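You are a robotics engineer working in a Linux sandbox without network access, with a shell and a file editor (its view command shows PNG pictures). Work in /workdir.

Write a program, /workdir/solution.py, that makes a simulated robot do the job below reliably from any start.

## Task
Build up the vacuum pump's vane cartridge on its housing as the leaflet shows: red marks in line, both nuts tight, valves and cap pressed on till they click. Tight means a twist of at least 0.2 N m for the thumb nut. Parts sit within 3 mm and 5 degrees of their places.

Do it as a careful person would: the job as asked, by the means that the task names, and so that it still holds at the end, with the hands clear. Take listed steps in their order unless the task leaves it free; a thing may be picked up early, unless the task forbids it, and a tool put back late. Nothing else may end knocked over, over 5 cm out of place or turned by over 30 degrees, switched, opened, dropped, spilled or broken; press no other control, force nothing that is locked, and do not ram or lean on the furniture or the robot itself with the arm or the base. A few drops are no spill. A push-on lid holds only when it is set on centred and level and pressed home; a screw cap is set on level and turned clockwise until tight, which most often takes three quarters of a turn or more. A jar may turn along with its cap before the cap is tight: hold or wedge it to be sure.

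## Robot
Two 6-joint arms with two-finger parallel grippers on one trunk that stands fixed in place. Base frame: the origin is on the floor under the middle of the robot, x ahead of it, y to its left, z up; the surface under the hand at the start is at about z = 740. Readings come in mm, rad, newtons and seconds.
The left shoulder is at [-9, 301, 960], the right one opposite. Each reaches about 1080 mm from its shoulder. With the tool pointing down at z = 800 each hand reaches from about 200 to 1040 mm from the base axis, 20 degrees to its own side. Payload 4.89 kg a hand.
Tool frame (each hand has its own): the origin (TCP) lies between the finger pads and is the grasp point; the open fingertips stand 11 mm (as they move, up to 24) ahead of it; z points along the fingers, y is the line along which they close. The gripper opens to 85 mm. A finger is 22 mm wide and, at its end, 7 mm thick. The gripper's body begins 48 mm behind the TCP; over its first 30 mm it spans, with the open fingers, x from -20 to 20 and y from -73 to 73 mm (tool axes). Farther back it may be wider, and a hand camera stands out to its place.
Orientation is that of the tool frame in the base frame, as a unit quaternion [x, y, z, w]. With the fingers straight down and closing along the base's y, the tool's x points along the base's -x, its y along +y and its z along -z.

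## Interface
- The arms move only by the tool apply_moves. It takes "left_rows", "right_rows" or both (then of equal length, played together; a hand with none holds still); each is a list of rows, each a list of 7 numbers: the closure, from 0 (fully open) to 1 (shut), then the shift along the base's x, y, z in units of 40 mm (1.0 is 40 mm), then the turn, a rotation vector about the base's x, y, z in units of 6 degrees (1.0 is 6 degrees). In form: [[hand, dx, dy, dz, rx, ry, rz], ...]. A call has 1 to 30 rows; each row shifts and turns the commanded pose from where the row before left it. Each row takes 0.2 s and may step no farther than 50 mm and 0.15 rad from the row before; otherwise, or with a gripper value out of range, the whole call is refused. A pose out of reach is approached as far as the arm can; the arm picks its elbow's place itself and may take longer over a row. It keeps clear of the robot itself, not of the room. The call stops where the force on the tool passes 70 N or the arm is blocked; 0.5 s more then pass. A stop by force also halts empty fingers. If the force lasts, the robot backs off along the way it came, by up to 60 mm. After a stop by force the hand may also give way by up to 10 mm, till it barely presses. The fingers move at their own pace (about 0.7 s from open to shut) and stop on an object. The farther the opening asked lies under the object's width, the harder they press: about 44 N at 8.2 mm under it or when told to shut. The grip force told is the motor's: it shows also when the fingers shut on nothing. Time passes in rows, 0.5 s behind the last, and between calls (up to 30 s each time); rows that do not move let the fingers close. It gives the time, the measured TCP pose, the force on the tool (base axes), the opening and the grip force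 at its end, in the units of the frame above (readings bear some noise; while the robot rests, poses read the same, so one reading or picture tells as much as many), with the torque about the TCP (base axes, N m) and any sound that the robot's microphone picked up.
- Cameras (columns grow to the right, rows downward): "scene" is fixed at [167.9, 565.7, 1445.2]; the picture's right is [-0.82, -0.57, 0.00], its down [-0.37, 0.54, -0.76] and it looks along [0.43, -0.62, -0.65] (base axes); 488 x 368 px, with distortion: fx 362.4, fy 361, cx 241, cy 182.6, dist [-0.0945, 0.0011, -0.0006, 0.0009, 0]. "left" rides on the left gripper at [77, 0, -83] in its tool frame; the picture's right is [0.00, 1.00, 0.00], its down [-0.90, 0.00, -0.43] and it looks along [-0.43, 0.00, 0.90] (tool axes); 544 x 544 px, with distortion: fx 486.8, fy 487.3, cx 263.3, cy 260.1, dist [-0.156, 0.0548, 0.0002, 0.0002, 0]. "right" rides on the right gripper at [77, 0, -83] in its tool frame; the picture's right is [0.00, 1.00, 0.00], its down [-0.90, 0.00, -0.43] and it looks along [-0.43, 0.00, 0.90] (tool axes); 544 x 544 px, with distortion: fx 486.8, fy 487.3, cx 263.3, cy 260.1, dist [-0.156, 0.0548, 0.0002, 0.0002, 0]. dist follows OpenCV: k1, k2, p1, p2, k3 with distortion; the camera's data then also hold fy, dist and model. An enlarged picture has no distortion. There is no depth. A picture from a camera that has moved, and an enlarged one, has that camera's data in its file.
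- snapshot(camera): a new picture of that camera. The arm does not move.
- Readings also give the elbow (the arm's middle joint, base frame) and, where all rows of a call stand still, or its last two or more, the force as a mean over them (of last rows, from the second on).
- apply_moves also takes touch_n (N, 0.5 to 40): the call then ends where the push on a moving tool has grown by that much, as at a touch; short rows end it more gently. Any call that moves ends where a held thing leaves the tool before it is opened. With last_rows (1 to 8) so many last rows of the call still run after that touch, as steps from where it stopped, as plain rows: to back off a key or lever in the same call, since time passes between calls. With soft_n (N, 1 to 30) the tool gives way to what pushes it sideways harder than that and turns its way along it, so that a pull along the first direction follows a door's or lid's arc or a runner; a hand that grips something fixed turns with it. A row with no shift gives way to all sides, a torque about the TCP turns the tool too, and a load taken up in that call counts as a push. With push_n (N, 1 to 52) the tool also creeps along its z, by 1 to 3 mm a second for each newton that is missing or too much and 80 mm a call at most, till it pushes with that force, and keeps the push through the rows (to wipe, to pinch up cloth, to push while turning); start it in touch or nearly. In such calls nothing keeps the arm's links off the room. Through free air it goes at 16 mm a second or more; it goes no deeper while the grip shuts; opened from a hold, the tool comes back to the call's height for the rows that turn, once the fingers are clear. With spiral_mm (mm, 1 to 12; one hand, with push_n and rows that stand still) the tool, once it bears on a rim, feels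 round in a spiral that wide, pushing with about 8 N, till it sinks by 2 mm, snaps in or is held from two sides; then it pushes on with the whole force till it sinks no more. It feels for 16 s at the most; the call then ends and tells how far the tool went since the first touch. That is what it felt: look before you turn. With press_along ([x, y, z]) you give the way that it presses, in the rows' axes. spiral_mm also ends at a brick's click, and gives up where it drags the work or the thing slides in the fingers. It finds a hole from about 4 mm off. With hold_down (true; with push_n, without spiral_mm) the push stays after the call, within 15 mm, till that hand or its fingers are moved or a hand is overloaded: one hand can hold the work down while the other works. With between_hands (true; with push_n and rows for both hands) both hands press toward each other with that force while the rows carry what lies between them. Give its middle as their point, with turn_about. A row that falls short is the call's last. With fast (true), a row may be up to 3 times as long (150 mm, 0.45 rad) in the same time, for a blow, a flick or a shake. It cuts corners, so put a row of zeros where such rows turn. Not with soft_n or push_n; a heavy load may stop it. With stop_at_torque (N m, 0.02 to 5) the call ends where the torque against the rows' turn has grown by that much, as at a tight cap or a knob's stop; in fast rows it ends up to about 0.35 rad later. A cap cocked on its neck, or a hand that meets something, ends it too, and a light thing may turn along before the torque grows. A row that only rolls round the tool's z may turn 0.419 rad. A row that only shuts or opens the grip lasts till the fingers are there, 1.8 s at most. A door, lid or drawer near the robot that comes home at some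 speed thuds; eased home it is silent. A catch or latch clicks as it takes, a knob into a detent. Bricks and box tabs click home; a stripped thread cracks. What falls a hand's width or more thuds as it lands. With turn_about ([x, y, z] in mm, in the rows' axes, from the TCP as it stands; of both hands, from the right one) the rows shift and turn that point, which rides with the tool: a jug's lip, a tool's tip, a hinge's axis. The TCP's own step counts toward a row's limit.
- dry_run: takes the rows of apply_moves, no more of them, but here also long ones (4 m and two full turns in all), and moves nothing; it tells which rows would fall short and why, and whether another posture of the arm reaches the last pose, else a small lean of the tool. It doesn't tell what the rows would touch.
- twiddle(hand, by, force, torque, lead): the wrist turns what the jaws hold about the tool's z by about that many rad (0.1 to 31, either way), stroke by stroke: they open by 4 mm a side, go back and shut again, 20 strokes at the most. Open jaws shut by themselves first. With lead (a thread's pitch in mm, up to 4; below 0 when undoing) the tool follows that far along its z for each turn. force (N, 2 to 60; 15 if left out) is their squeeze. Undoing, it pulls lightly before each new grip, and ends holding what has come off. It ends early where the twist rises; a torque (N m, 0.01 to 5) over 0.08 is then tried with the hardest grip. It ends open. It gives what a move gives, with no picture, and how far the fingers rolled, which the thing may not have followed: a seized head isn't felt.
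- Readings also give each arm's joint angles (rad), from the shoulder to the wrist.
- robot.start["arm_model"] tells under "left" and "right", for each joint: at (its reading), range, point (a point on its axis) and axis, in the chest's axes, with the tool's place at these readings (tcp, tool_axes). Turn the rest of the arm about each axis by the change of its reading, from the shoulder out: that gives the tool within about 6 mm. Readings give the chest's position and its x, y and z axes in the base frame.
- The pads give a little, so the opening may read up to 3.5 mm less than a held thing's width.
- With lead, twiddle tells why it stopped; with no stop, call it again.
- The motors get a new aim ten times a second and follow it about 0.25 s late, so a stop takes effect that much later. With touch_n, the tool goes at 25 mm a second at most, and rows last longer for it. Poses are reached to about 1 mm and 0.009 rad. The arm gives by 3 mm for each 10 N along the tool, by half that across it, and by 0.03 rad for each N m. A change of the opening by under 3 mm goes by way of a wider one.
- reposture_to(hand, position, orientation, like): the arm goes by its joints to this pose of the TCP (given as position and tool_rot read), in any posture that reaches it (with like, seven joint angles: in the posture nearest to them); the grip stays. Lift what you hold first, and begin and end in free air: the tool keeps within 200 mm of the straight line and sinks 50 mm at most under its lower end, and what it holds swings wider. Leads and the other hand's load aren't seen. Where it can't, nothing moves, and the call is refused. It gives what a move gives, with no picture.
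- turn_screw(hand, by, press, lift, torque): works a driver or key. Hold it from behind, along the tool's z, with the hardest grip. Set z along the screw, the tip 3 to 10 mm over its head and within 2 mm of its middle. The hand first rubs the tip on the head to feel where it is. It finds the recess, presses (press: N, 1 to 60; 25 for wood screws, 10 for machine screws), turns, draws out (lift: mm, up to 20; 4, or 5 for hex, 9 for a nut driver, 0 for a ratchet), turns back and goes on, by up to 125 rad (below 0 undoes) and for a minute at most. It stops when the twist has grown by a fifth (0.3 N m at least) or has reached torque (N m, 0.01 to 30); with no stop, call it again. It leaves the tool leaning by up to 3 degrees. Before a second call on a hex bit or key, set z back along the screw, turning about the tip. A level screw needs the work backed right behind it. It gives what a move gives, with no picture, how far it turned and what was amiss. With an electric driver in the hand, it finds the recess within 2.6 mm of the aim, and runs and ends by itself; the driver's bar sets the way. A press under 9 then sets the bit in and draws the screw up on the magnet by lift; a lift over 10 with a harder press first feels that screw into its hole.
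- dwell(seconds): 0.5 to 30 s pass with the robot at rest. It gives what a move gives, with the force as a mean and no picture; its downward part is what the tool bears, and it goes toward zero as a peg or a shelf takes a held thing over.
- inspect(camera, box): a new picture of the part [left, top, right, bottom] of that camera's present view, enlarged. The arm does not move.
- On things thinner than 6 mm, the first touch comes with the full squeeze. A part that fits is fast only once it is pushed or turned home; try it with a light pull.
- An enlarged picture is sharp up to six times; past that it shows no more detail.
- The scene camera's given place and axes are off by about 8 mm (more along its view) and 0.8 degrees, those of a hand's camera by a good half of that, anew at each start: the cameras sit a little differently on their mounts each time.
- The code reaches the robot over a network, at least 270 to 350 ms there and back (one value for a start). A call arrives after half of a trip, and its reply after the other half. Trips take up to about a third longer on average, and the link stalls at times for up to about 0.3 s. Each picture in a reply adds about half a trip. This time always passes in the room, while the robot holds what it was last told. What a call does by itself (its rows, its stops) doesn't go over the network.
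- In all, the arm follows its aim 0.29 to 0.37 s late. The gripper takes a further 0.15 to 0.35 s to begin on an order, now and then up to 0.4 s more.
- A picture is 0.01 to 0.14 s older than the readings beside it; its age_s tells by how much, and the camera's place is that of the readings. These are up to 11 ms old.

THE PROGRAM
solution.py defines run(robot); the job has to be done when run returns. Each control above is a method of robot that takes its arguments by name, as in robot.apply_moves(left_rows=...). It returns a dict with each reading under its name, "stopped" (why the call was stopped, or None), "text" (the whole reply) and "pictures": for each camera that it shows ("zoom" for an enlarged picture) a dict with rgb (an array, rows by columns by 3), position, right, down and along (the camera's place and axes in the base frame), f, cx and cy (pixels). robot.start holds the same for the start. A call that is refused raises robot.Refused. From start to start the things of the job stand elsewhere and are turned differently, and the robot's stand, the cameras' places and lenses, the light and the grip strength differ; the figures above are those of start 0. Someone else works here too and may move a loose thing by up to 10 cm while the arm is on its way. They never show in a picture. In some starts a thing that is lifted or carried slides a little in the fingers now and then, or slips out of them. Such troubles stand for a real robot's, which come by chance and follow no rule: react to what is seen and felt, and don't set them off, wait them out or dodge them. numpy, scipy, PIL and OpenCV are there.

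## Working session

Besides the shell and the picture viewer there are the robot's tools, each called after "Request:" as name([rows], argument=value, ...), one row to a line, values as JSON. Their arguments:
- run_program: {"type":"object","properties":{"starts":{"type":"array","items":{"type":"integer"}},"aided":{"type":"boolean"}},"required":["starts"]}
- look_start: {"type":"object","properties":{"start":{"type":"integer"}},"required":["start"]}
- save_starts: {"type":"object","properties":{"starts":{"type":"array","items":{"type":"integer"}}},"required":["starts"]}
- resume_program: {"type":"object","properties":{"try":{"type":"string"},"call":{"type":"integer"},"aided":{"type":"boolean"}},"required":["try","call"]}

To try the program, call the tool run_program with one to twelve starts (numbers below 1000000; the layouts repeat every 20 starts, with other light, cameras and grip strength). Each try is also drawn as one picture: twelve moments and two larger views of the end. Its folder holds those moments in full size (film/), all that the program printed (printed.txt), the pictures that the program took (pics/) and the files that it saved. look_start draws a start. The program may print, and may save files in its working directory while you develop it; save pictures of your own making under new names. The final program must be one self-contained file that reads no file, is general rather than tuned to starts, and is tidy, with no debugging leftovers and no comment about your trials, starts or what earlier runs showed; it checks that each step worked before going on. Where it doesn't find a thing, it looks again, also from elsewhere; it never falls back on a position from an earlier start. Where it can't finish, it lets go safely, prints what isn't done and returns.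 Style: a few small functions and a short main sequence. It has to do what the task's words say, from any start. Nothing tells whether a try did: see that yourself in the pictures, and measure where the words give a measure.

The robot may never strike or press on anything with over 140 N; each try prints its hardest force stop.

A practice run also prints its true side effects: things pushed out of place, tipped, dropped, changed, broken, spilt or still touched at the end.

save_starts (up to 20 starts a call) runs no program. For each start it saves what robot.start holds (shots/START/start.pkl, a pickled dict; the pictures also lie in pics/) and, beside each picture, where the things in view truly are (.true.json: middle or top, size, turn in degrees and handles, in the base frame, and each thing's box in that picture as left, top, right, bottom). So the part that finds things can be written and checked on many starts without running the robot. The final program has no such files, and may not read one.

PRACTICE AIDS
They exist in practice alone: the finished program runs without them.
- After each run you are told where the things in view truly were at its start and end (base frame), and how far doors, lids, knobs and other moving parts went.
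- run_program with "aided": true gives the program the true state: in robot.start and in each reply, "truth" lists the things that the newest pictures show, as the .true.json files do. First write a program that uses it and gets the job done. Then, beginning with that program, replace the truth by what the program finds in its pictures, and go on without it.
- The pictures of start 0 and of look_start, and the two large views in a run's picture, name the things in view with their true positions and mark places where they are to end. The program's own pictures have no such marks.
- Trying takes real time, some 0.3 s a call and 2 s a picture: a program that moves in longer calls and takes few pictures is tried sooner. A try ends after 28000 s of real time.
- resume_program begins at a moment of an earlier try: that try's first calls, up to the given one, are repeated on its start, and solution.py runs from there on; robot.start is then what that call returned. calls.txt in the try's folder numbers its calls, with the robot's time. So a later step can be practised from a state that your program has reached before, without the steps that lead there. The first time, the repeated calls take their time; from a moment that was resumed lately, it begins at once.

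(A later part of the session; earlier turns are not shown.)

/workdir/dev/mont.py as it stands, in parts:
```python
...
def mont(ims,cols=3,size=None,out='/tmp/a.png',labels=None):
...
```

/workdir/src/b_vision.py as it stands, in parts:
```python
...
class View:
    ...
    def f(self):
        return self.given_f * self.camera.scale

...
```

Request:
run_program(starts=[260,261,262,263,264,265,266,267,268,269,270,271])

```text
start 260: the program ran to its end; ended at 1312 s after 442 calls; force stops 0; side effects: none; picture: runs/028_start260/film.png
truly, at the start (base frame, mm): shaft seal middle [790.0, -172.0, 744.0], turned 15.0 degrees; tall rotor middle [780.0, -56.0, 752.0], turned -8.0 degrees; tall stator middle [534.0, 112.0, 752.0], turned -99.0 degrees; tall vane middle [728.0, -206.0, 764.0], turned -90.0 degrees; tall vane middle [728.0, -242.0, 764.0], turned -90.0 degrees; short rotor middle [660.0, 209.0, 748.0], turned -47.0 degrees; short stator middle [565.0, 302.0, 748.0], turned -32.0 degrees; short vane middle [629.0, -102.0, 748.0], turned -17.0 degrees; short vane middle [653.0, -1.0, 748.0], turned 47.0 degrees; middle plate middle [658.0, 76.0, 745.0], turned 112.0 degrees; end cover middle [544.0, -347.0, 749.0], turned 80.0 degrees; dowel pin middle [764.0, -224.0, 794.0], turned -90.0 degrees; spacer collar middle [575.0, -249.0, 745.0], turned -172.0 degrees; dowel pin middle [764.0, -296.0, 794.0], turned -90.0 degrees; spacer collar middle [508.0, -438.0, 745.0], turned 32.0 degrees; thumb nut middle [501.0, -75.0, 747.0], turned -77.0 degrees
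truly, at the end (base frame, mm): tall stator middle [716.0, -60.0, 792.0], turned -90.0 degrees; short stator middle [716.0, -60.0, 822.0], turned -90.0 degrees; middle plate middle [716.0, -60.0, 809.0], turned -90.0 degrees; end cover middle [716.0, -60.0, 839.0], turned -90.0 degrees; dowel pin middle [695.0, -34.0, 810.0], turned -70.0 degrees; spacer collar middle [715.0, -23.0, 847.0], turned -171.0 degrees; dowel pin middle [696.0, -85.0, 810.0], turned -80.0 degrees; spacer collar middle [716.0, -97.0, 847.0], turned 101.0 degrees; thumb nut middle [716.0, -97.0, 859.0], turned -175.0 degrees; exhaust valve middle [735.0, -77.0, 848.0], turned -103.0 degrees; thumb nut middle [716.0, -23.0, 859.0], turned 102.0 degrees; exhaust valve middle [735.0, -43.0, 848.0], turned 37.0 degrees; bearing cap middle [716.0, -60.0, 848.0], turned 117.0 degrees; spreader disc middle [576.0, 400.0, 745.0], turned -90.0 degrees; brass strainer middle [576.0, 495.0, 745.0], turned -90.0 degrees; paper cartridge middle [676.0, 400.0, 766.0], turned -90.0 degrees
the thumb nut has left the fingers

start 261: the program ran to its end; ended at 1525 s after 533 calls; force stops 0; side effects: none; picture: runs/028_start261/film.png
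truly, at the start (base frame, mm): shaft seal middle [511.0, 52.0, 744.0], turned -141.0 degrees; tall rotor middle [698.0, 192.0, 752.0], turned -34.0 degrees; tall stator middle [625.0, 95.0, 752.0], turned 154.0 degrees; tall vane middle [728.0, -206.0, 764.0], turned -90.0 degrees; tall vane middle [728.0, -242.0, 764.0], turned -90.0 degrees; short rotor middle [716.0, 271.0, 748.0], turned -143.0 degrees; short stator middle [600.0, 207.0, 748.0], turned 88.0 degrees; short vane middle [649.0, -221.0, 748.0], turned 38.0 degrees; short vane middle [711.0, -120.0, 760.0], turned 88.0 degrees; middle plate middle [746.0, 75.0, 745.0], turned 77.0 degrees; end cover middle [597.0, -80.0, 749.0], turned -57.0 degrees; dowel pin middle [764.0, -224.0, 794.0], turned -90.0 degrees; spacer collar middle [495.0, 148.0, 745.0], turned 174.0 degrees; dowel pin middle [764.0, -296.0, 794.0], turned -90.0 degrees; spacer collar middle [802.0, -130.0, 745.0], turned -57.0 degrees; thumb nut middle [585.0, -355.0, 747.0], turned -56.0 degrees
truly, at the end (base frame, mm): tall stator middle [716.0, -60.0, 792.0], turned -90.0 degrees; short stator middle [716.0, -60.0, 822.0], turned -90.0 degrees; middle plate middle [716.0, -60.0, 809.0], turned -90.0 degrees; end cover middle [716.0, -60.0, 839.0], turned -90.0 degrees; dowel pin middle [696.0, -34.0, 810.0], turned -71.0 degrees; spacer collar middle [716.0, -97.0, 847.0], turned -174.0 degrees; dowel pin middle [696.0, -86.0, 810.0], turned -80.0 degrees; spacer collar middle [716.0, -22.0, 847.0], turned -62.0 degrees; thumb nut middle [716.0, -23.0, 859.0], turned -58.0 degrees; exhaust valve middle [735.0, -77.0, 848.0], turned 108.0 degrees; thumb nut middle [716.0, -97.0, 859.0], turned 164.0 degrees; exhaust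 valve middle [735.0, -43.0, 848.0], turned 8.0 degrees; bearing cap middle [716.0, -60.0, 848.0], turned -64.0 degrees; brass strainer middle [576.0, 495.0, 745.0], turned -90.0 degrees
the middle plate has left the fingers
the short vane has left the fingers

start 262: the program ran to its end; ended at 1369 s after 490 calls; force stops 0; side effects: none; picture: runs/028_start262/film.png
truly, at the start (base frame, mm): shaft seal middle [635.0, -330.0, 744.0], turned -177.0 degrees; tall rotor middle [634.0, -138.0, 752.0], turned 124.0 degrees; tall stator middle [454.0, 95.0, 752.0], turned -83.0 degrees; tall vane middle [728.0, -206.0, 764.0], turned -90.0 degrees; tall vane middle [728.0, -242.0, 764.0], turned -90.0 degrees; short rotor middle [855.0, 257.0, 748.0], turned -50.0 degrees; short stator middle [740.0, 84.0, 748.0], turned -91.0 degrees; short vane middle [653.0, 64.0, 748.0], turned 81.0 degrees; short vane middle [605.0, -23.0, 748.0], turned -131.0 degrees; middle plate middle [629.0, 232.0, 745.0], turned 0.0 degrees; end cover middle [469.0, -216.0, 749.0], turned -52.0 degrees; dowel pin middle [764.0, -224.0, 794.0], turned -90.0 degrees; spacer collar middle [639.0, 77.0, 745.0], turned -7.0 degrees; dowel pin middle [764.0, -296.0, 794.0], turned -90.0 degrees; spacer collar middle [575.0, -174.0, 745.0], turned 142.0 degrees; thumb nut middle [426.0, -22.0, 747.0], turned 149.0 degrees
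truly, at the end (base frame, mm): tall stator middle [716.0, -60.0, 792.0], turned -90.0 degrees; short rotor middle [716.0, -60.0, 822.0], turned -89.0 degrees; short stator middle [716.0, -59.0, 822.0], turned -90.0 degrees; middle plate middle [716.0, -60.0, 809.0], turned -90.0 degrees; end cover middle [716.0, -60.0, 839.0], turned -90.0 degrees; dowel pin middle [695.0, -34.0, 810.0], turned -71.0 degrees; spacer collar middle [715.0, -23.0, 847.0], turned -36.0 degrees; dowel pin middle [696.0, -86.0, 810.0], turned -80.0 degrees; spacer collar middle [715.0, -97.0, 847.0], turned 121.0 degrees; thumb nut middle [716.0, -97.0, 859.0], turned 97.0 degrees; exhaust valve middle [735.0, -77.0, 848.0], turned -132.0 degrees; thumb nut middle [716.0, -23.0, 859.0], turned 148.0 degrees; exhaust valve middle [735.0, -43.0, 848.0], turned 158.0 degrees; bearing cap middle [716.0, -60.0, 848.0], turned -45.0 degrees; spreader disc middle [576.0, 400.0, 745.0], turned -90.0 degrees; paper cartridge middle [676.0, 400.0, 766.0], turned -90.0 degrees
the middle plate is not where it seemed to be
the middle plate has left the fingers
the short stator has left the fingers

start 263: the program ran to its end; ended at 1236 s after 425 calls; force stops 0; side effects: none; picture: runs/028_start263/film.png
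truly, at the start (base frame, mm): shaft seal middle [802.0, -173.0, 744.0], turned 113.0 degrees; tall rotor middle [553.0, 241.0, 752.0], turned 148.0 degrees; tall stator middle [607.0, 116.0, 752.0], turned -117.0 degrees; tall vane middle [728.0, -206.0, 764.0], turned -90.0 degrees; tall vane middle [728.0, -242.0, 764.0], turned -90.0 degrees; short rotor middle [418.0, 7.0, 748.0], turned 120.0 degrees; short stator middle [684.0, 261.0, 748.0], turned -80.0 degrees; short vane middle [609.0, 33.0, 748.0], turned 173.0 degrees; short vane middle [618.0, -385.0, 748.0], turned -127.0 degrees; middle plate middle [732.0, 139.0, 745.0], turned -83.0 degrees; end cover middle [539.0, -260.0, 749.0], turned 90.0 degrees; dowel pin middle [764.0, -224.0, 794.0], turned -90.0 degrees; spacer collar middle [567.0, -30.0, 745.0], turned -11.0 degrees; dowel pin middle [764.0, -296.0, 794.0], turned -90.0 degrees; spacer collar middle [516.0, -127.0, 745.0], turned -140.0 degrees; thumb nut middle [800.0, -17.0, 747.0], turned -38.0 degrees
truly, at the end (base frame, mm): tall stator middle [716.0, -60.0, 792.0], turned -90.0 degrees; short stator middle [716.0, -60.0, 822.0], turned -90.0 degrees; short vane middle [716.0, -46.0, 822.0], turned 90.0 degrees; middle plate middle [716.0, -60.0, 809.0], turned -90.0 degrees; end cover middle [716.0, -60.0, 839.0], turned -90.0 degrees; dowel pin middle [696.0, -34.0, 810.0], turned -70.0 degrees; spacer collar middle [716.0, -96.0, 847.0], turned -11.0 degrees; dowel pin middle [695.0, -86.0, 810.0], turned -80.0 degrees; spacer collar middle [716.0, -22.0, 847.0], turned -159.0 degrees; thumb nut middle [716.0, -23.0, 859.0], turned -77.0 degrees; exhaust valve middle [735.0, -43.0, 848.0], turned -49.0 degrees; thumb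 nut middle [716.0, -97.0, 859.0], turned -147.0 degrees; exhaust valve middle [735.0, -77.0, 848.0], turned 89.0 degrees; bearing cap middle [716.0, -60.0, 848.0], turned 33.0 degrees; spreader disc middle [576.0, 400.0, 745.0], turned -90.0 degrees; brass strainer middle [576.0, 495.0, 745.0], turned -90.0 degrees
the short rotor is not where it seemed to be

start 264: the program ran to its end; ended at 1376 s after 487 calls; force stops 0; side effects: none; picture: runs/028_start264/film.png
truly, at the start (base frame, mm): shaft seal middle [606.0, -105.0, 744.0], turned -81.0 degrees; tall rotor middle [726.0, 72.0, 752.0], turned -26.0 degrees; tall stator middle [972.0, 263.0, 752.0], turned 142.0 degrees; tall vane middle [828.0, -206.0, 764.0], turned -90.0 degrees; tall vane middle [828.0, -242.0, 764.0], turned -90.0 degrees; short rotor middle [772.0, 167.0, 748.0], turned -142.0 degrees; short stator middle [578.0, 74.0, 748.0], turned -176.0 degrees; short vane middle [765.0, -126.0, 748.0], turned 140.0 degrees; short vane middle [667.0, -4.0, 748.0], turned -62.0 degrees; middle plate middle [769.0, -201.0, 745.0], turned 87.0 degrees; end cover middle [533.0, -333.0, 749.0], turned -126.0 degrees; dowel pin middle [864.0, -224.0, 794.0], turned -90.0 degrees; spacer collar middle [756.0, -355.0, 745.0], turned 11.0 degrees; dowel pin middle [864.0, -296.0, 794.0], turned -90.0 degrees; spacer collar middle [781.0, -458.0, 745.0], turned -30.0 degrees; thumb nut middle [898.0, -180.0, 747.0], turned 150.0 degrees
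truly, at the end (base frame, mm): tall stator middle [816.0, -60.0, 792.0], turned -90.0 degrees; short rotor middle [816.0, -60.0, 822.0], turned -90.0 degrees; short stator middle [816.0, -60.0, 822.0], turned -90.0 degrees; middle plate middle [816.0, -60.0, 809.0], turned -90.0 degrees; end cover middle [816.0, -60.0, 839.0], turned -90.0 degrees; dowel pin middle [796.0, -34.0, 810.0], turned -70.0 degrees; spacer collar middle [816.0, -23.0, 847.0], turned 11.0 degrees; dowel pin middle [796.0, -86.0, 810.0], turned -80.0 degrees; spacer collar middle [816.0, -97.0, 847.0], turned 32.0 degrees; thumb nut middle [816.0, -23.0, 859.0], turned 137.0 degrees; exhaust valve middle [835.0, -43.0, 848.0], turned 83.0 degrees; thumb nut middle [816.0, -97.0, 859.0], turned 152.0 degrees; exhaust valve middle [835.0, -77.0, 848.0], turned -157.0 degrees; bearing cap middle [816.0, -60.0, 848.0], turned -27.0 degrees

start 265: the program ran to its end; ended at 1278 s after 458 calls; force stops 0; side effects: none; picture: runs/028_start265/film.png
truly, at the start (base frame, mm): shaft seal middle [625.0, -279.0, 744.0], turned 165.0 degrees; tall rotor middle [519.0, 7.0, 752.0], turned -122.0 degrees; tall stator middle [631.0, 125.0, 752.0], turned -7.0 degrees; tall vane middle [728.0, -206.0, 764.0], turned -90.0 degrees; tall vane middle [728.0, -242.0, 764.0], turned -90.0 degrees; short rotor middle [612.0, -72.0, 748.0], turned 9.0 degrees; short stator middle [440.0, -101.0, 748.0], turned -138.0 degrees; short vane middle [603.0, -442.0, 748.0], turned -41.0 degrees; short vane middle [490.0, -384.0, 748.0], turned -5.0 degrees; middle plate middle [745.0, 112.0, 745.0], turned -75.0 degrees; end cover middle [546.0, -163.0, 749.0], turned 96.0 degrees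; dowel pin middle [764.0, -224.0, 794.0], turned -90.0 degrees; spacer collar middle [577.0, -11.0, 745.0], turned -177.0 degrees; dowel pin middle [764.0, -296.0, 794.0], turned -90.0 degrees; spacer collar middle [617.0, -209.0, 745.0], turned 32.0 degrees; thumb nut middle [917.0, -352.0, 747.0], turned -124.0 degrees
truly, at the end (base frame, mm): tall rotor middle [716.0, -60.0, 792.0], turned -90.0 degrees; tall stator middle [716.0, -60.0, 792.0], turned -90.0 degrees; short stator middle [716.0, -60.0, 822.0], turned -90.0 degrees; middle plate middle [716.0, -60.0, 809.0], turned -90.0 degrees; end cover middle [716.0, -60.0, 839.0], turned -90.0 degrees; dowel pin middle [696.0, -34.0, 810.0], turned -70.0 degrees; spacer collar middle [716.0, -97.0, 847.0], turned 169.0 degrees; dowel pin middle [696.0, -86.0, 810.0], turned -80.0 degrees; spacer collar middle [716.0, -23.0, 847.0], turned 26.0 degrees; thumb nut middle [716.0, -97.0, 859.0], turned -112.0 degrees; exhaust valve middle [735.0, -77.0, 848.0], turned -119.0 degrees; thumb nut middle [716.0, -23.0, 859.0], turned -178.0 degrees; exhaust valve middle [735.0, -43.0, 848.0], turned 105.0 degrees; bearing cap middle [716.0, -60.0, 848.0], turned 159.0 degrees; spreader disc middle [576.0, 400.0, 745.0], turned -90.0 degrees; brass strainer middle [576.0, 495.0, 745.0], turned -90.0 degrees
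the tall vane has left the fingers
the short rotor has left the fingers

start 266: the program ran to its end; ended at 1267 s after 425 calls; force stops 0; side effects: none; picture: runs/028_start266/film.png
truly, at the start (base frame, mm): shaft seal middle [662.0, -268.0, 744.0], turned 11.0 degrees; tall rotor middle [806.0, 231.0, 752.0], turned -76.0 degrees; tall stator middle [498.0, 202.0, 752.0], turned 66.0 degrees; tall vane middle [728.0, -206.0, 764.0], turned -90.0 degrees; tall vane middle [728.0, -242.0, 764.0], turned -90.0 degrees; short rotor middle [623.0, -5.0, 748.0], turned 110.0 degrees; short stator middle [736.0, 308.0, 748.0], turned 8.0 degrees; short vane middle [792.0, -10.0, 748.0], turned 79.0 degrees; short vane middle [556.0, -74.0, 748.0], turned -109.0 degrees; middle plate middle [637.0, 153.0, 745.0], turned 121.0 degrees; end cover middle [502.0, 47.0, 749.0], turned -162.0 degrees; dowel pin middle [764.0, -224.0, 794.0], turned -90.0 degrees; spacer collar middle [583.0, -246.0, 745.0], turned -106.0 degrees; dowel pin middle [764.0, -296.0, 794.0], turned -90.0 degrees; spacer collar middle [582.0, -154.0, 745.0], turned 104.0 degrees; thumb nut middle [605.0, -287.0, 747.0], turned 95.0 degrees
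truly, at the end (base frame, mm): tall stator middle [716.0, -59.0, 792.0], turned -90.0 degrees; short stator middle [716.0, -59.0, 822.0], turned -90.0 degrees; middle plate middle [716.0, -59.0, 809.0], turned -90.0 degrees; end cover middle [716.0, -60.0, 839.0], turned -90.0 degrees; dowel pin middle [695.0, -33.0, 810.0], turned -70.0 degrees; spacer collar middle [716.0, -23.0, 847.0], turned -115.0 degrees; dowel pin middle [695.0, -86.0, 810.0], turned -80.0 degrees; spacer collar middle [717.0, -97.0, 847.0], turned 105.0 degrees; thumb nut middle [716.0, -97.0, 859.0], turned 79.0 degrees; exhaust valve middle [735.0, -43.0, 848.0], turned 134.0 degrees; thumb nut middle [716.0, -23.0, 859.0], turned 157.0 degrees; exhaust valve middle [735.0, -77.0, 848.0], turned -26.0 degrees; bearing cap middle [716.0, -60.0, 848.0], turned -54.0 degrees; spreader disc middle [576.0, 400.0, 745.0], turned -90.0 degrees; brass strainer middle [576.0, 495.0, 745.0], turned -90.0 degrees; paper cartridge middle [676.0, 400.0, 766.0], turned -90.0 degrees
the short stator is not where it seemed to be

start 267: the program ran to its end; ended at 1387 s after 495 calls; force stops 0; side effects: none; picture: runs/028_start267/film.png
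truly, at the start (base frame, mm): shaft seal middle [494.0, -38.0, 744.0], turned 122.0 degrees; tall rotor middle [475.0, -147.0, 752.0], turned -75.0 degrees; tall stator middle [602.0, -172.0, 752.0], turned -133.0 degrees; tall vane middle [728.0, -306.0, 764.0], turned -90.0 degrees; tall vane middle [728.0, -342.0, 764.0], turned -90.0 degrees; short rotor middle [843.0, 99.0, 748.0], turned 99.0 degrees; short stator middle [668.0, 6.0, 748.0], turned -109.0 degrees; short vane middle [489.0, -295.0, 748.0], turned 12.0 degrees; short vane middle [813.0, -292.0, 748.0], turned 158.0 degrees; middle plate middle [683.0, 158.0, 745.0], turned 48.0 degrees; end cover middle [465.0, -368.0, 749.0], turned 174.0 degrees; dowel pin middle [764.0, -324.0, 794.0], turned -90.0 degrees; spacer collar middle [786.0, -453.0, 745.0], turned 35.0 degrees; dowel pin middle [764.0, -396.0, 794.0], turned -90.0 degrees; spacer collar middle [754.0, -84.0, 745.0], turned 149.0 degrees; thumb nut middle [729.0, -586.0, 747.0], turned 169.0 degrees
truly, at the end (base frame, mm): tall stator middle [716.0, -160.0, 792.0], turned -90.0 degrees; short rotor middle [716.0, -160.0, 822.0], turned 92.0 degrees; short stator middle [716.0, -160.0, 822.0], turned -90.0 degrees; middle plate middle [716.0, -160.0, 809.0], turned -90.0 degrees; end cover middle [716.0, -160.0, 839.0], turned -90.0 degrees; dowel pin middle [696.0, -134.0, 810.0], turned -80.0 degrees; spacer collar middle [716.0, -123.0, 847.0], turned 84.0 degrees; dowel pin middle [695.0, -186.0, 810.0], turned -70.0 degrees; spacer collar middle [715.0, -197.0, 847.0], turned -120.0 degrees; thumb nut middle [716.0, -197.0, 859.0], turned 178.0 degrees; exhaust valve middle [735.0, -143.0, 848.0], turned -175.0 degrees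; thumb nut middle [716.0, -123.0, 859.0], turned -64.0 degrees; exhaust valve middle [735.0, -177.0, 848.0], turned 5.0 degrees; bearing cap middle [716.0, -160.0, 848.0], turned -5.0 degrees; brass strainer middle [576.0, 395.0, 745.0], turned -90.0 degrees; spreader disc middle [576.0, 300.0, 745.0], turned -90.0 degrees
the thumb nut has left the fingers
the bearing cap has left the fingers
the bearing cap has left the fingers

start 268: the program ran to its end; ended at 1293 s after 464 calls; force stops 0; side effects: none; picture: runs/028_start268/film.png
truly, at the start (base frame, mm): shaft seal middle [531.0, -244.0, 744.0], turned -42.0 degrees; tall rotor middle [903.0, 222.0, 752.0], turned -56.0 degrees; tall stator middle [516.0, 145.0, 752.0], turned -138.0 degrees; tall vane middle [728.0, -206.0, 764.0], turned -90.0 degrees; tall vane middle [728.0, -242.0, 764.0], turned -90.0 degrees; short rotor middle [779.0, -44.0, 748.0], turned -112.0 degrees; short stator middle [672.0, 106.0, 748.0], turned -19.0 degrees; short vane middle [593.0, -135.0, 748.0], turned -91.0 degrees; short vane middle [657.0, -147.0, 748.0], turned -154.0 degrees; middle plate middle [529.0, 259.0, 745.0], turned -7.0 degrees; end cover middle [410.0, -285.0, 749.0], turned -123.0 degrees; dowel pin middle [764.0, -224.0, 794.0], turned -90.0 degrees; spacer collar middle [599.0, -92.0, 745.0], turned 93.0 degrees; dowel pin middle [764.0, -296.0, 794.0], turned -90.0 degrees; spacer collar middle [681.0, -201.0, 745.0], turned 18.0 degrees; thumb nut middle [805.0, -135.0, 747.0], turned 107.0 degrees
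truly, at the end (base frame, mm): tall stator middle [716.0, -60.0, 792.0], turned -90.0 degrees; short stator middle [716.0, -60.0, 822.0], turned -90.0 degrees; middle plate middle [716.0, -60.0, 809.0], turned -90.0 degrees; end cover middle [716.0, -60.0, 839.0], turned -90.0 degrees; dowel pin middle [696.0, -34.0, 810.0], turned -69.0 degrees; spacer collar middle [716.0, -23.0, 847.0], turned 72.0 degrees; dowel pin middle [695.0, -86.0, 810.0], turned -79.0 degrees; spacer collar middle [716.0, -97.0, 847.0], turned 19.0 degrees; thumb nut middle [716.0, -23.0, 859.0], turned 81.0 degrees; exhaust valve middle [735.0, -77.0, 848.0], turned 16.0 degrees; thumb nut middle [716.0, -97.0, 859.0], turned -46.0 degrees; exhaust valve middle [735.0, -43.0, 848.0], turned 105.0 degrees; bearing cap middle [716.0, -60.0, 848.0], turned -67.0 degrees; spreader disc middle [576.0, 400.0, 745.0], turned -90.0 degrees; brass strainer middle [576.0, 495.0, 745.0], turned -90.0 degrees; paper cartridge middle [676.0, 400.0, 766.0], turned -90.0 degrees
the thumb nut has left the fingers

start 269: the program ran to its end; ended at 1221 s after 442 calls; force stops 0; side effects: none; picture: runs/028_start269/film.png
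truly, at the start (base frame, mm): shaft seal middle [665.0, -186.0, 744.0], turned 128.0 degrees; tall rotor middle [568.0, 284.0, 752.0], turned -25.0 degrees; tall stator middle [599.0, -75.0, 752.0], turned 94.0 degrees; tall vane middle [728.0, -206.0, 764.0], turned -90.0 degrees; tall vane middle [728.0, -242.0, 764.0], turned -90.0 degrees; short rotor middle [522.0, 177.0, 748.0], turned 87.0 degrees; short stator middle [813.0, 294.0, 748.0], turned -142.0 degrees; short vane middle [510.0, -438.0, 748.0], turned -33.0 degrees; short vane middle [678.0, -24.0, 760.0], turned -25.0 degrees; middle plate middle [726.0, 120.0, 745.0], turned -89.0 degrees; end cover middle [485.0, -187.0, 749.0], turned -24.0 degrees; spacer collar middle [474.0, -297.0, 745.0], turned 81.0 degrees; dowel pin middle [764.0, -296.0, 794.0], turned -90.0 degrees; spacer collar middle [683.0, -334.0, 745.0], turned 158.0 degrees; thumb nut middle [856.0, -365.0, 747.0], turned -155.0 degrees; exhaust valve middle [684.0, 23.0, 746.0], turned -109.0 degrees
truly, at the end (base frame, mm): tall stator middle [716.0, -59.0, 792.0], turned -90.0 degrees; short stator middle [716.0, -60.0, 822.0], turned -90.0 degrees; middle plate middle [717.0, -60.0, 809.0], turned -90.0 degrees; end cover middle [716.0, -60.0, 839.0], turned -89.0 degrees; dowel pin middle [696.0, -34.0, 810.0], turned -69.0 degrees; spacer collar middle [715.0, -23.0, 847.0], turned 81.0 degrees; dowel pin middle [695.0, -86.0, 810.0], turned -80.0 degrees; spacer collar middle [716.0, -96.0, 847.0], turned 176.0 degrees; thumb nut middle [716.0, -23.0, 859.0], turned -144.0 degrees; exhaust valve middle [735.0, -43.0, 848.0], turned 171.0 degrees; thumb nut middle [716.0, -97.0, 859.0], turned -179.0 degrees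; exhaust valve middle [735.0, -77.0, 848.0], turned -10.0 degrees; bearing cap middle [716.0, -60.0, 848.0], turned 0.0 degrees; spreader disc middle [576.0, 400.0, 745.0], turned -90.0 degrees; brass strainer middle [576.0, 495.0, 745.0], turned -90.0 degrees; paper cartridge middle [676.0, 400.0, 766.0], turned -90.0 degrees

start 270: the program ran to its end; ended at 511 s after 271 calls; force stops 0; side effects: none; picture: runs/028_start270/film.png
truly, at the start (base frame, mm): shaft seal middle [527.0, -207.0, 744.0], turned -173.0 degrees; tall rotor middle [693.0, 107.0, 752.0], turned 15.0 degrees; tall stator middle [850.0, 228.0, 752.0], turned 177.0 degrees; tall vane middle [728.0, -206.0, 764.0], turned -90.0 degrees; tall vane middle [728.0, -242.0, 764.0], turned -90.0 degrees; short rotor middle [696.0, 300.0, 748.0], turned 7.0 degrees; short stator middle [515.0, 79.0, 748.0], turned -117.0 degrees; short vane middle [583.0, -329.0, 748.0], turned -94.0 degrees; short vane middle [524.0, -299.0, 748.0], turned 67.0 degrees; middle plate middle [785.0, 57.0, 745.0], turned -104.0 degrees; end cover middle [545.0, -105.0, 749.0], turned 65.0 degrees; dowel pin middle [764.0, -224.0, 794.0], turned -90.0 degrees; spacer collar middle [553.0, -353.0, 745.0], turned 164.0 degrees; dowel pin middle [764.0, -296.0, 794.0], turned -90.0 degrees; spacer collar middle [662.0, -71.0, 745.0], turned 145.0 degrees; thumb nut middle [786.0, -52.0, 747.0], turned -35.0 degrees
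truly, at the end (base frame, mm): shaft seal middle [716.0, -60.0, 779.0], turned -137.0 degrees; tall rotor middle [693.0, 107.0, 752.0], turned 15.0 degrees; tall stator middle [850.0, 228.0, 752.0], turned 177.0 degrees; tall vane middle [728.0, -206.0, 764.0], turned -90.0 degrees; tall vane middle [728.0, -242.0, 764.0], turned -90.0 degrees; short rotor middle [696.0, 300.0, 748.0], turned 7.0 degrees; short vane middle [583.0, -329.0, 748.0], turned -94.0 degrees; short vane middle [524.0, -299.0, 748.0], turned 67.0 degrees; middle plate middle [785.0, 57.0, 745.0], turned -104.0 degrees; end cover middle [545.0, -105.0, 749.0], turned 65.0 degrees; dowel pin middle [764.0, -224.0, 794.0], turned -90.0 degrees; spacer collar middle [553.0, -353.0, 745.0], turned 164.0 degrees; dowel pin middle [764.0, -296.0, 794.0], turned -90.0 degrees; spacer collar middle [662.0, -71.0, 745.0], turned 145.0 degrees; thumb nut middle [786.0, -52.0, 747.0], turned -35.0 degrees; exhaust valve middle [896.0, -298.0, 746.0], turned 64.0 degrees
the right arm stopped in row 3 (right hand): the held thing left the tool; the commanded pose is now the measured one
Stopped, as no shaft seal can be found. Not done: shaft seal, tall rotor, tall stator, tall vane, tall vane, middle plate, short rotor, short stator, short vane, short vane, end cover, dowel pin, dowel pin, spacer collar, spacer collar, thumb nut, thumb nut, bearing cap, exhaust valve, exhaust valve.

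start 271: the program ran to its end; ended at 1393 s after 484 calls; force stops 0; side effects: none; picture: runs/028_start271/film.png
truly, at the start (base frame, mm): shaft seal middle [538.0, -449.0, 744.0], turned 35.0 degrees; tall rotor middle [796.0, -46.0, 752.0], turned -93.0 degrees; tall stator middle [479.0, -192.0, 752.0], turned -85.0 degrees; tall vane middle [728.0, -256.0, 764.0], turned -90.0 degrees; short rotor middle [713.0, 25.0, 748.0], turned -94.0 degrees; short stator middle [539.0, 70.0, 748.0], turned -170.0 degrees; short vane middle [643.0, -43.0, 748.0], turned -37.0 degrees; short vane middle [854.0, -367.0, 748.0], turned 140.0 degrees; middle plate middle [621.0, 195.0, 745.0], turned 120.0 degrees; end cover middle [614.0, -144.0, 749.0], turned 169.0 degrees; dowel pin middle [764.0, -274.0, 794.0], turned -90.0 degrees; spacer collar middle [779.0, -189.0, 745.0], turned -149.0 degrees; dowel pin middle [764.0, -346.0, 794.0], turned -90.0 degrees; spacer collar middle [697.0, -360.0, 745.0], turned -148.0 degrees; thumb nut middle [740.0, -479.0, 747.0], turned -150.0 degrees; exhaust valve middle [580.0, -206.0, 746.0], turned 51.0 degrees
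truly, at the end (base frame, mm): tall stator middle [716.0, -110.0, 792.0], turned -90.0 degrees; short rotor middle [716.0, -110.0, 822.0], turned -90.0 degrees; short stator middle [716.0, -110.0, 822.0], turned -90.0 degrees; short vane middle [716.0, -125.0, 822.0], turned 92.0 degrees; middle plate middle [716.0, -110.0, 809.0], turned -90.0 degrees; end cover middle [716.0, -110.0, 839.0], turned -90.0 degrees; dowel pin middle [696.0, -84.0, 810.0], turned -70.0 degrees; spacer collar middle [715.0, -147.0, 847.0], turned -150.0 degrees; dowel pin middle [695.0, -136.0, 810.0], turned -80.0 degrees; spacer collar middle [715.0, -73.0, 847.0], turned -158.0 degrees; thumb nut middle [716.0, -73.0, 859.0], turned -154.0 degrees; exhaust valve middle [735.0, -93.0, 848.0], turned 33.0 degrees; thumb nut middle [716.0, -147.0, 859.0], turned 155.0 degrees; exhaust valve middle [735.0, -127.0, 848.0], turned 54.0 degrees; bearing cap middle [716.0, -110.0, 848.0], turned -10.0 degrees; spreader disc middle [576.0, 350.0, 745.0], turned -90.0 degrees
the short vane is no longer there
the short vane is no longer there
```

```bash
cd /workdir && export OMP_NUM_THREADS=1 OPENBLAS_NUM_THREADS=1 && cat dev/mont.py; ls runs/028_start270/pics/*.png | sed -n 24,50p | xargs -n1 basename | tr '\n' ' '; sed -n 48,90p runs/028_start270/calls.txt | tr '\n' ';'; python3 - <<'EOF'
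import sys,glob,cv2
sys.path.insert(0,'dev')
from mont import mont
fs=sorted(glob.glob('runs/028_start270/pics/*.png'))[26:38]
mont([cv2.imread(f) for f in fs],6,260,labels=[f.split('/')[-1] for f in fs])
EOF
grep -h -B3 -A1 'tamped' runs/023_start201/printed.txt runs/025_start506/printed.txt | cut -c1-150; grep -h -B1 'tamped' runs/019*/printed.txt runs/02[2-5]*/printed.txt | awk '/lowered/{l=$4} /wiggled/{l="w"} /tamped/{printf "%s/%s ", l, $4}'
```

```text
import sys,glob,cv2,numpy as np
def mont(ims,cols=3,size=None,out='/tmp/a.png',labels=None):
    size=size or ims[0].shape[1]
    rows=(len(ims)+cols-1)//cols
    W=np.zeros((rows*size,cols*size,3),np.uint8)
    for i,im in enumerate(ims):
        k=size/max(im.shape[:2]); im=cv2.resize(im,None,fx=k,fy=k,interpolation=cv2.INTER_AREA)[:size,:size].copy()
        if labels: cv2.putText(im,str(labels[i]),(3,14),0,.45,(0,255,255),1)
        W[(i//cols)*size:(i//cols)*size+im.shape[0],(i%cols)*size:(i%cols)*size+im.shape[1]]=im
    cv2.imwrite(out,W)
if __name__=='__main__':
    cols,size=int(sys.argv[1]),int(sys.argv[2])
    f=sys.argv[3:]
    mont([cv2.imread(x) for x in f],cols,size,labels=[x.split('/')[-1][:-4] for x in f])
054_zoom.png 057_zoom.png 059_zoom.png 063_zoom.png 066_zoom.png 068_zoom.png 071_zoom.png 095_zoom.png 097_right.png 098_zoom.png 101_zoom.png 103_zoom.png 106_zoom.png 108_right.png 109_zoom.png 112_zoom.png 114_zoom.png 116_zoom.png 119_right.png 121_right.png 124_right.png 125_zoom.png 127_right.png 128_zoom.png 131_right.png 132_zoom.png 133_zoom.png 48 72.8 s inspect;49 85.3 s apply_moves;50 89.0 s apply_moves;51 89.3 s inspect;52 93.3 s apply_moves;53 93.6 s inspect;54 97.4 s apply_moves;55 97.8 s inspect;56 103.5 s apply_moves;57 103.9 s inspect;58 105.2 s apply_moves;59 106.5 s apply_moves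;60 108.0 s apply_moves;61 111.7 s apply_moves;62 114.4 s apply_moves;63 115.5 s apply_moves;64 116.6 s apply_moves;65 120.0 s apply_moves;66 122.1 s apply_moves;67 123.6 s apply_moves;68 124.9 s apply_moves;69 126.4 s apply_moves;70 128.6 s apply_moves;71 135.3 s apply_moves;72 136.5 s apply_moves;73 138.0 s apply_moves;74 139.5 s apply_moves;75 142.6 s apply_moves;76 142.9 s inspect;77 145.6 s apply_moves;78 145.9 s snapshot;79 146.8 s inspect;80 151.0 s apply_moves;81 151.3 s inspect;82 155.2 s apply_moves;83 155.5 s inspect;84 159.3 s apply_moves;85 159.7 s inspect;86 164.9 s apply_moves;87 165.3 s snapshot;88 166.0 s inspect;89 169.9 s apply_moves;90 170.2 s inspect;c59 109s off by [ 0.09  0.22 -0.2 ] [-0.2   0.16 -0.11] 
c61 114s off by [-0.3 -0.5 -0.4] [ 0.41 -0.06  0.3 ] 
c62 115s lowered 0.39 
c66 122s tamped 6.18 
c67 129s wiggled 5.68 
--
c136 294s off by [-0.23 -0.49  0.3 ] [-0.31 -0.15  0.05] 
c137 297s off by [-0.09 -0.07 -0.2 ] [0.16 0.2  0.05] 
c138 298s lowered -0.51 
c142 306s tamped 0.28 
c145 311s check shaft seal True [-0.28 -0.07 -0.11] 0.00 0.57 [v7]
--
c59 107s off by [-0.05 -0.34  0.5 ] [0.06 0.41 0.05] 
c63 114s off by [-0.37 -0.5   0.3 ] [-0.06 -0.15  0.05] 
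c64 116s lowered 2.16 
c68 122s tamped 6.86 
c69 129s wiggled 5.86 
--
c114 232s off by [ 0.36 -0.16 -0.2 ] [-0.    0.26 -0.08] 
c116 237s off by [0.06 0.44 0.2 ] [-0.    0.26 -0.08] 
c117 239s lowered -0.04 
c121 245s tamped 0.76 
c124 250s check shaft seal True [ 0.21 -0.34  0.86] 0.00 0.56 [v5] T:[([716.0, -60.0, 775.0], 0)]
-0.10/0.60 -0.32/0.48 2.07/1.07 1.20/0.30 1.05/6.95 -0.13/0.67 -0.23/0.67 0.38/0.78 -0.51/0.19 2.09/4.89 -0.23/0.56 1.40/0.40 -0.62/0.28 -0.41/0.38 0.19/0.99 1.13/0.32 -0.16/0.54 -0.05/0.35 2.18/6.78 -0.55/0.35 1.70/0.29 1.23/1.22 0.08/0.68 w/0.56 -0.41/0.28 0.39/6.18 -0.51/0.28 1.44/-0.16 0.14/0.84 1.49/3.99 2.10/-0.20 -0.20/0.70 1.90/4.20 -0.23/0.37 1.47/0.67 -0.44/0.06 1.78/0.37 w/0.17 -0.27/0.53 1.69/-0.01 w/0.08 0.51/5.11 1.24/4.74 w/0.81 0.46/0.86 -0.01/0.49 1.07/0.67 -0.43/0.37 -0.60/0.30 1.81/0.51 0.95/0.34 -0.21/0.38 -0.01/0.58 w/0.58 2.16/6.86 -0.04/0.76 w/0.79 1.55/4.75 w/6.59 -0.47/0.53 -0.17/0.73 
```

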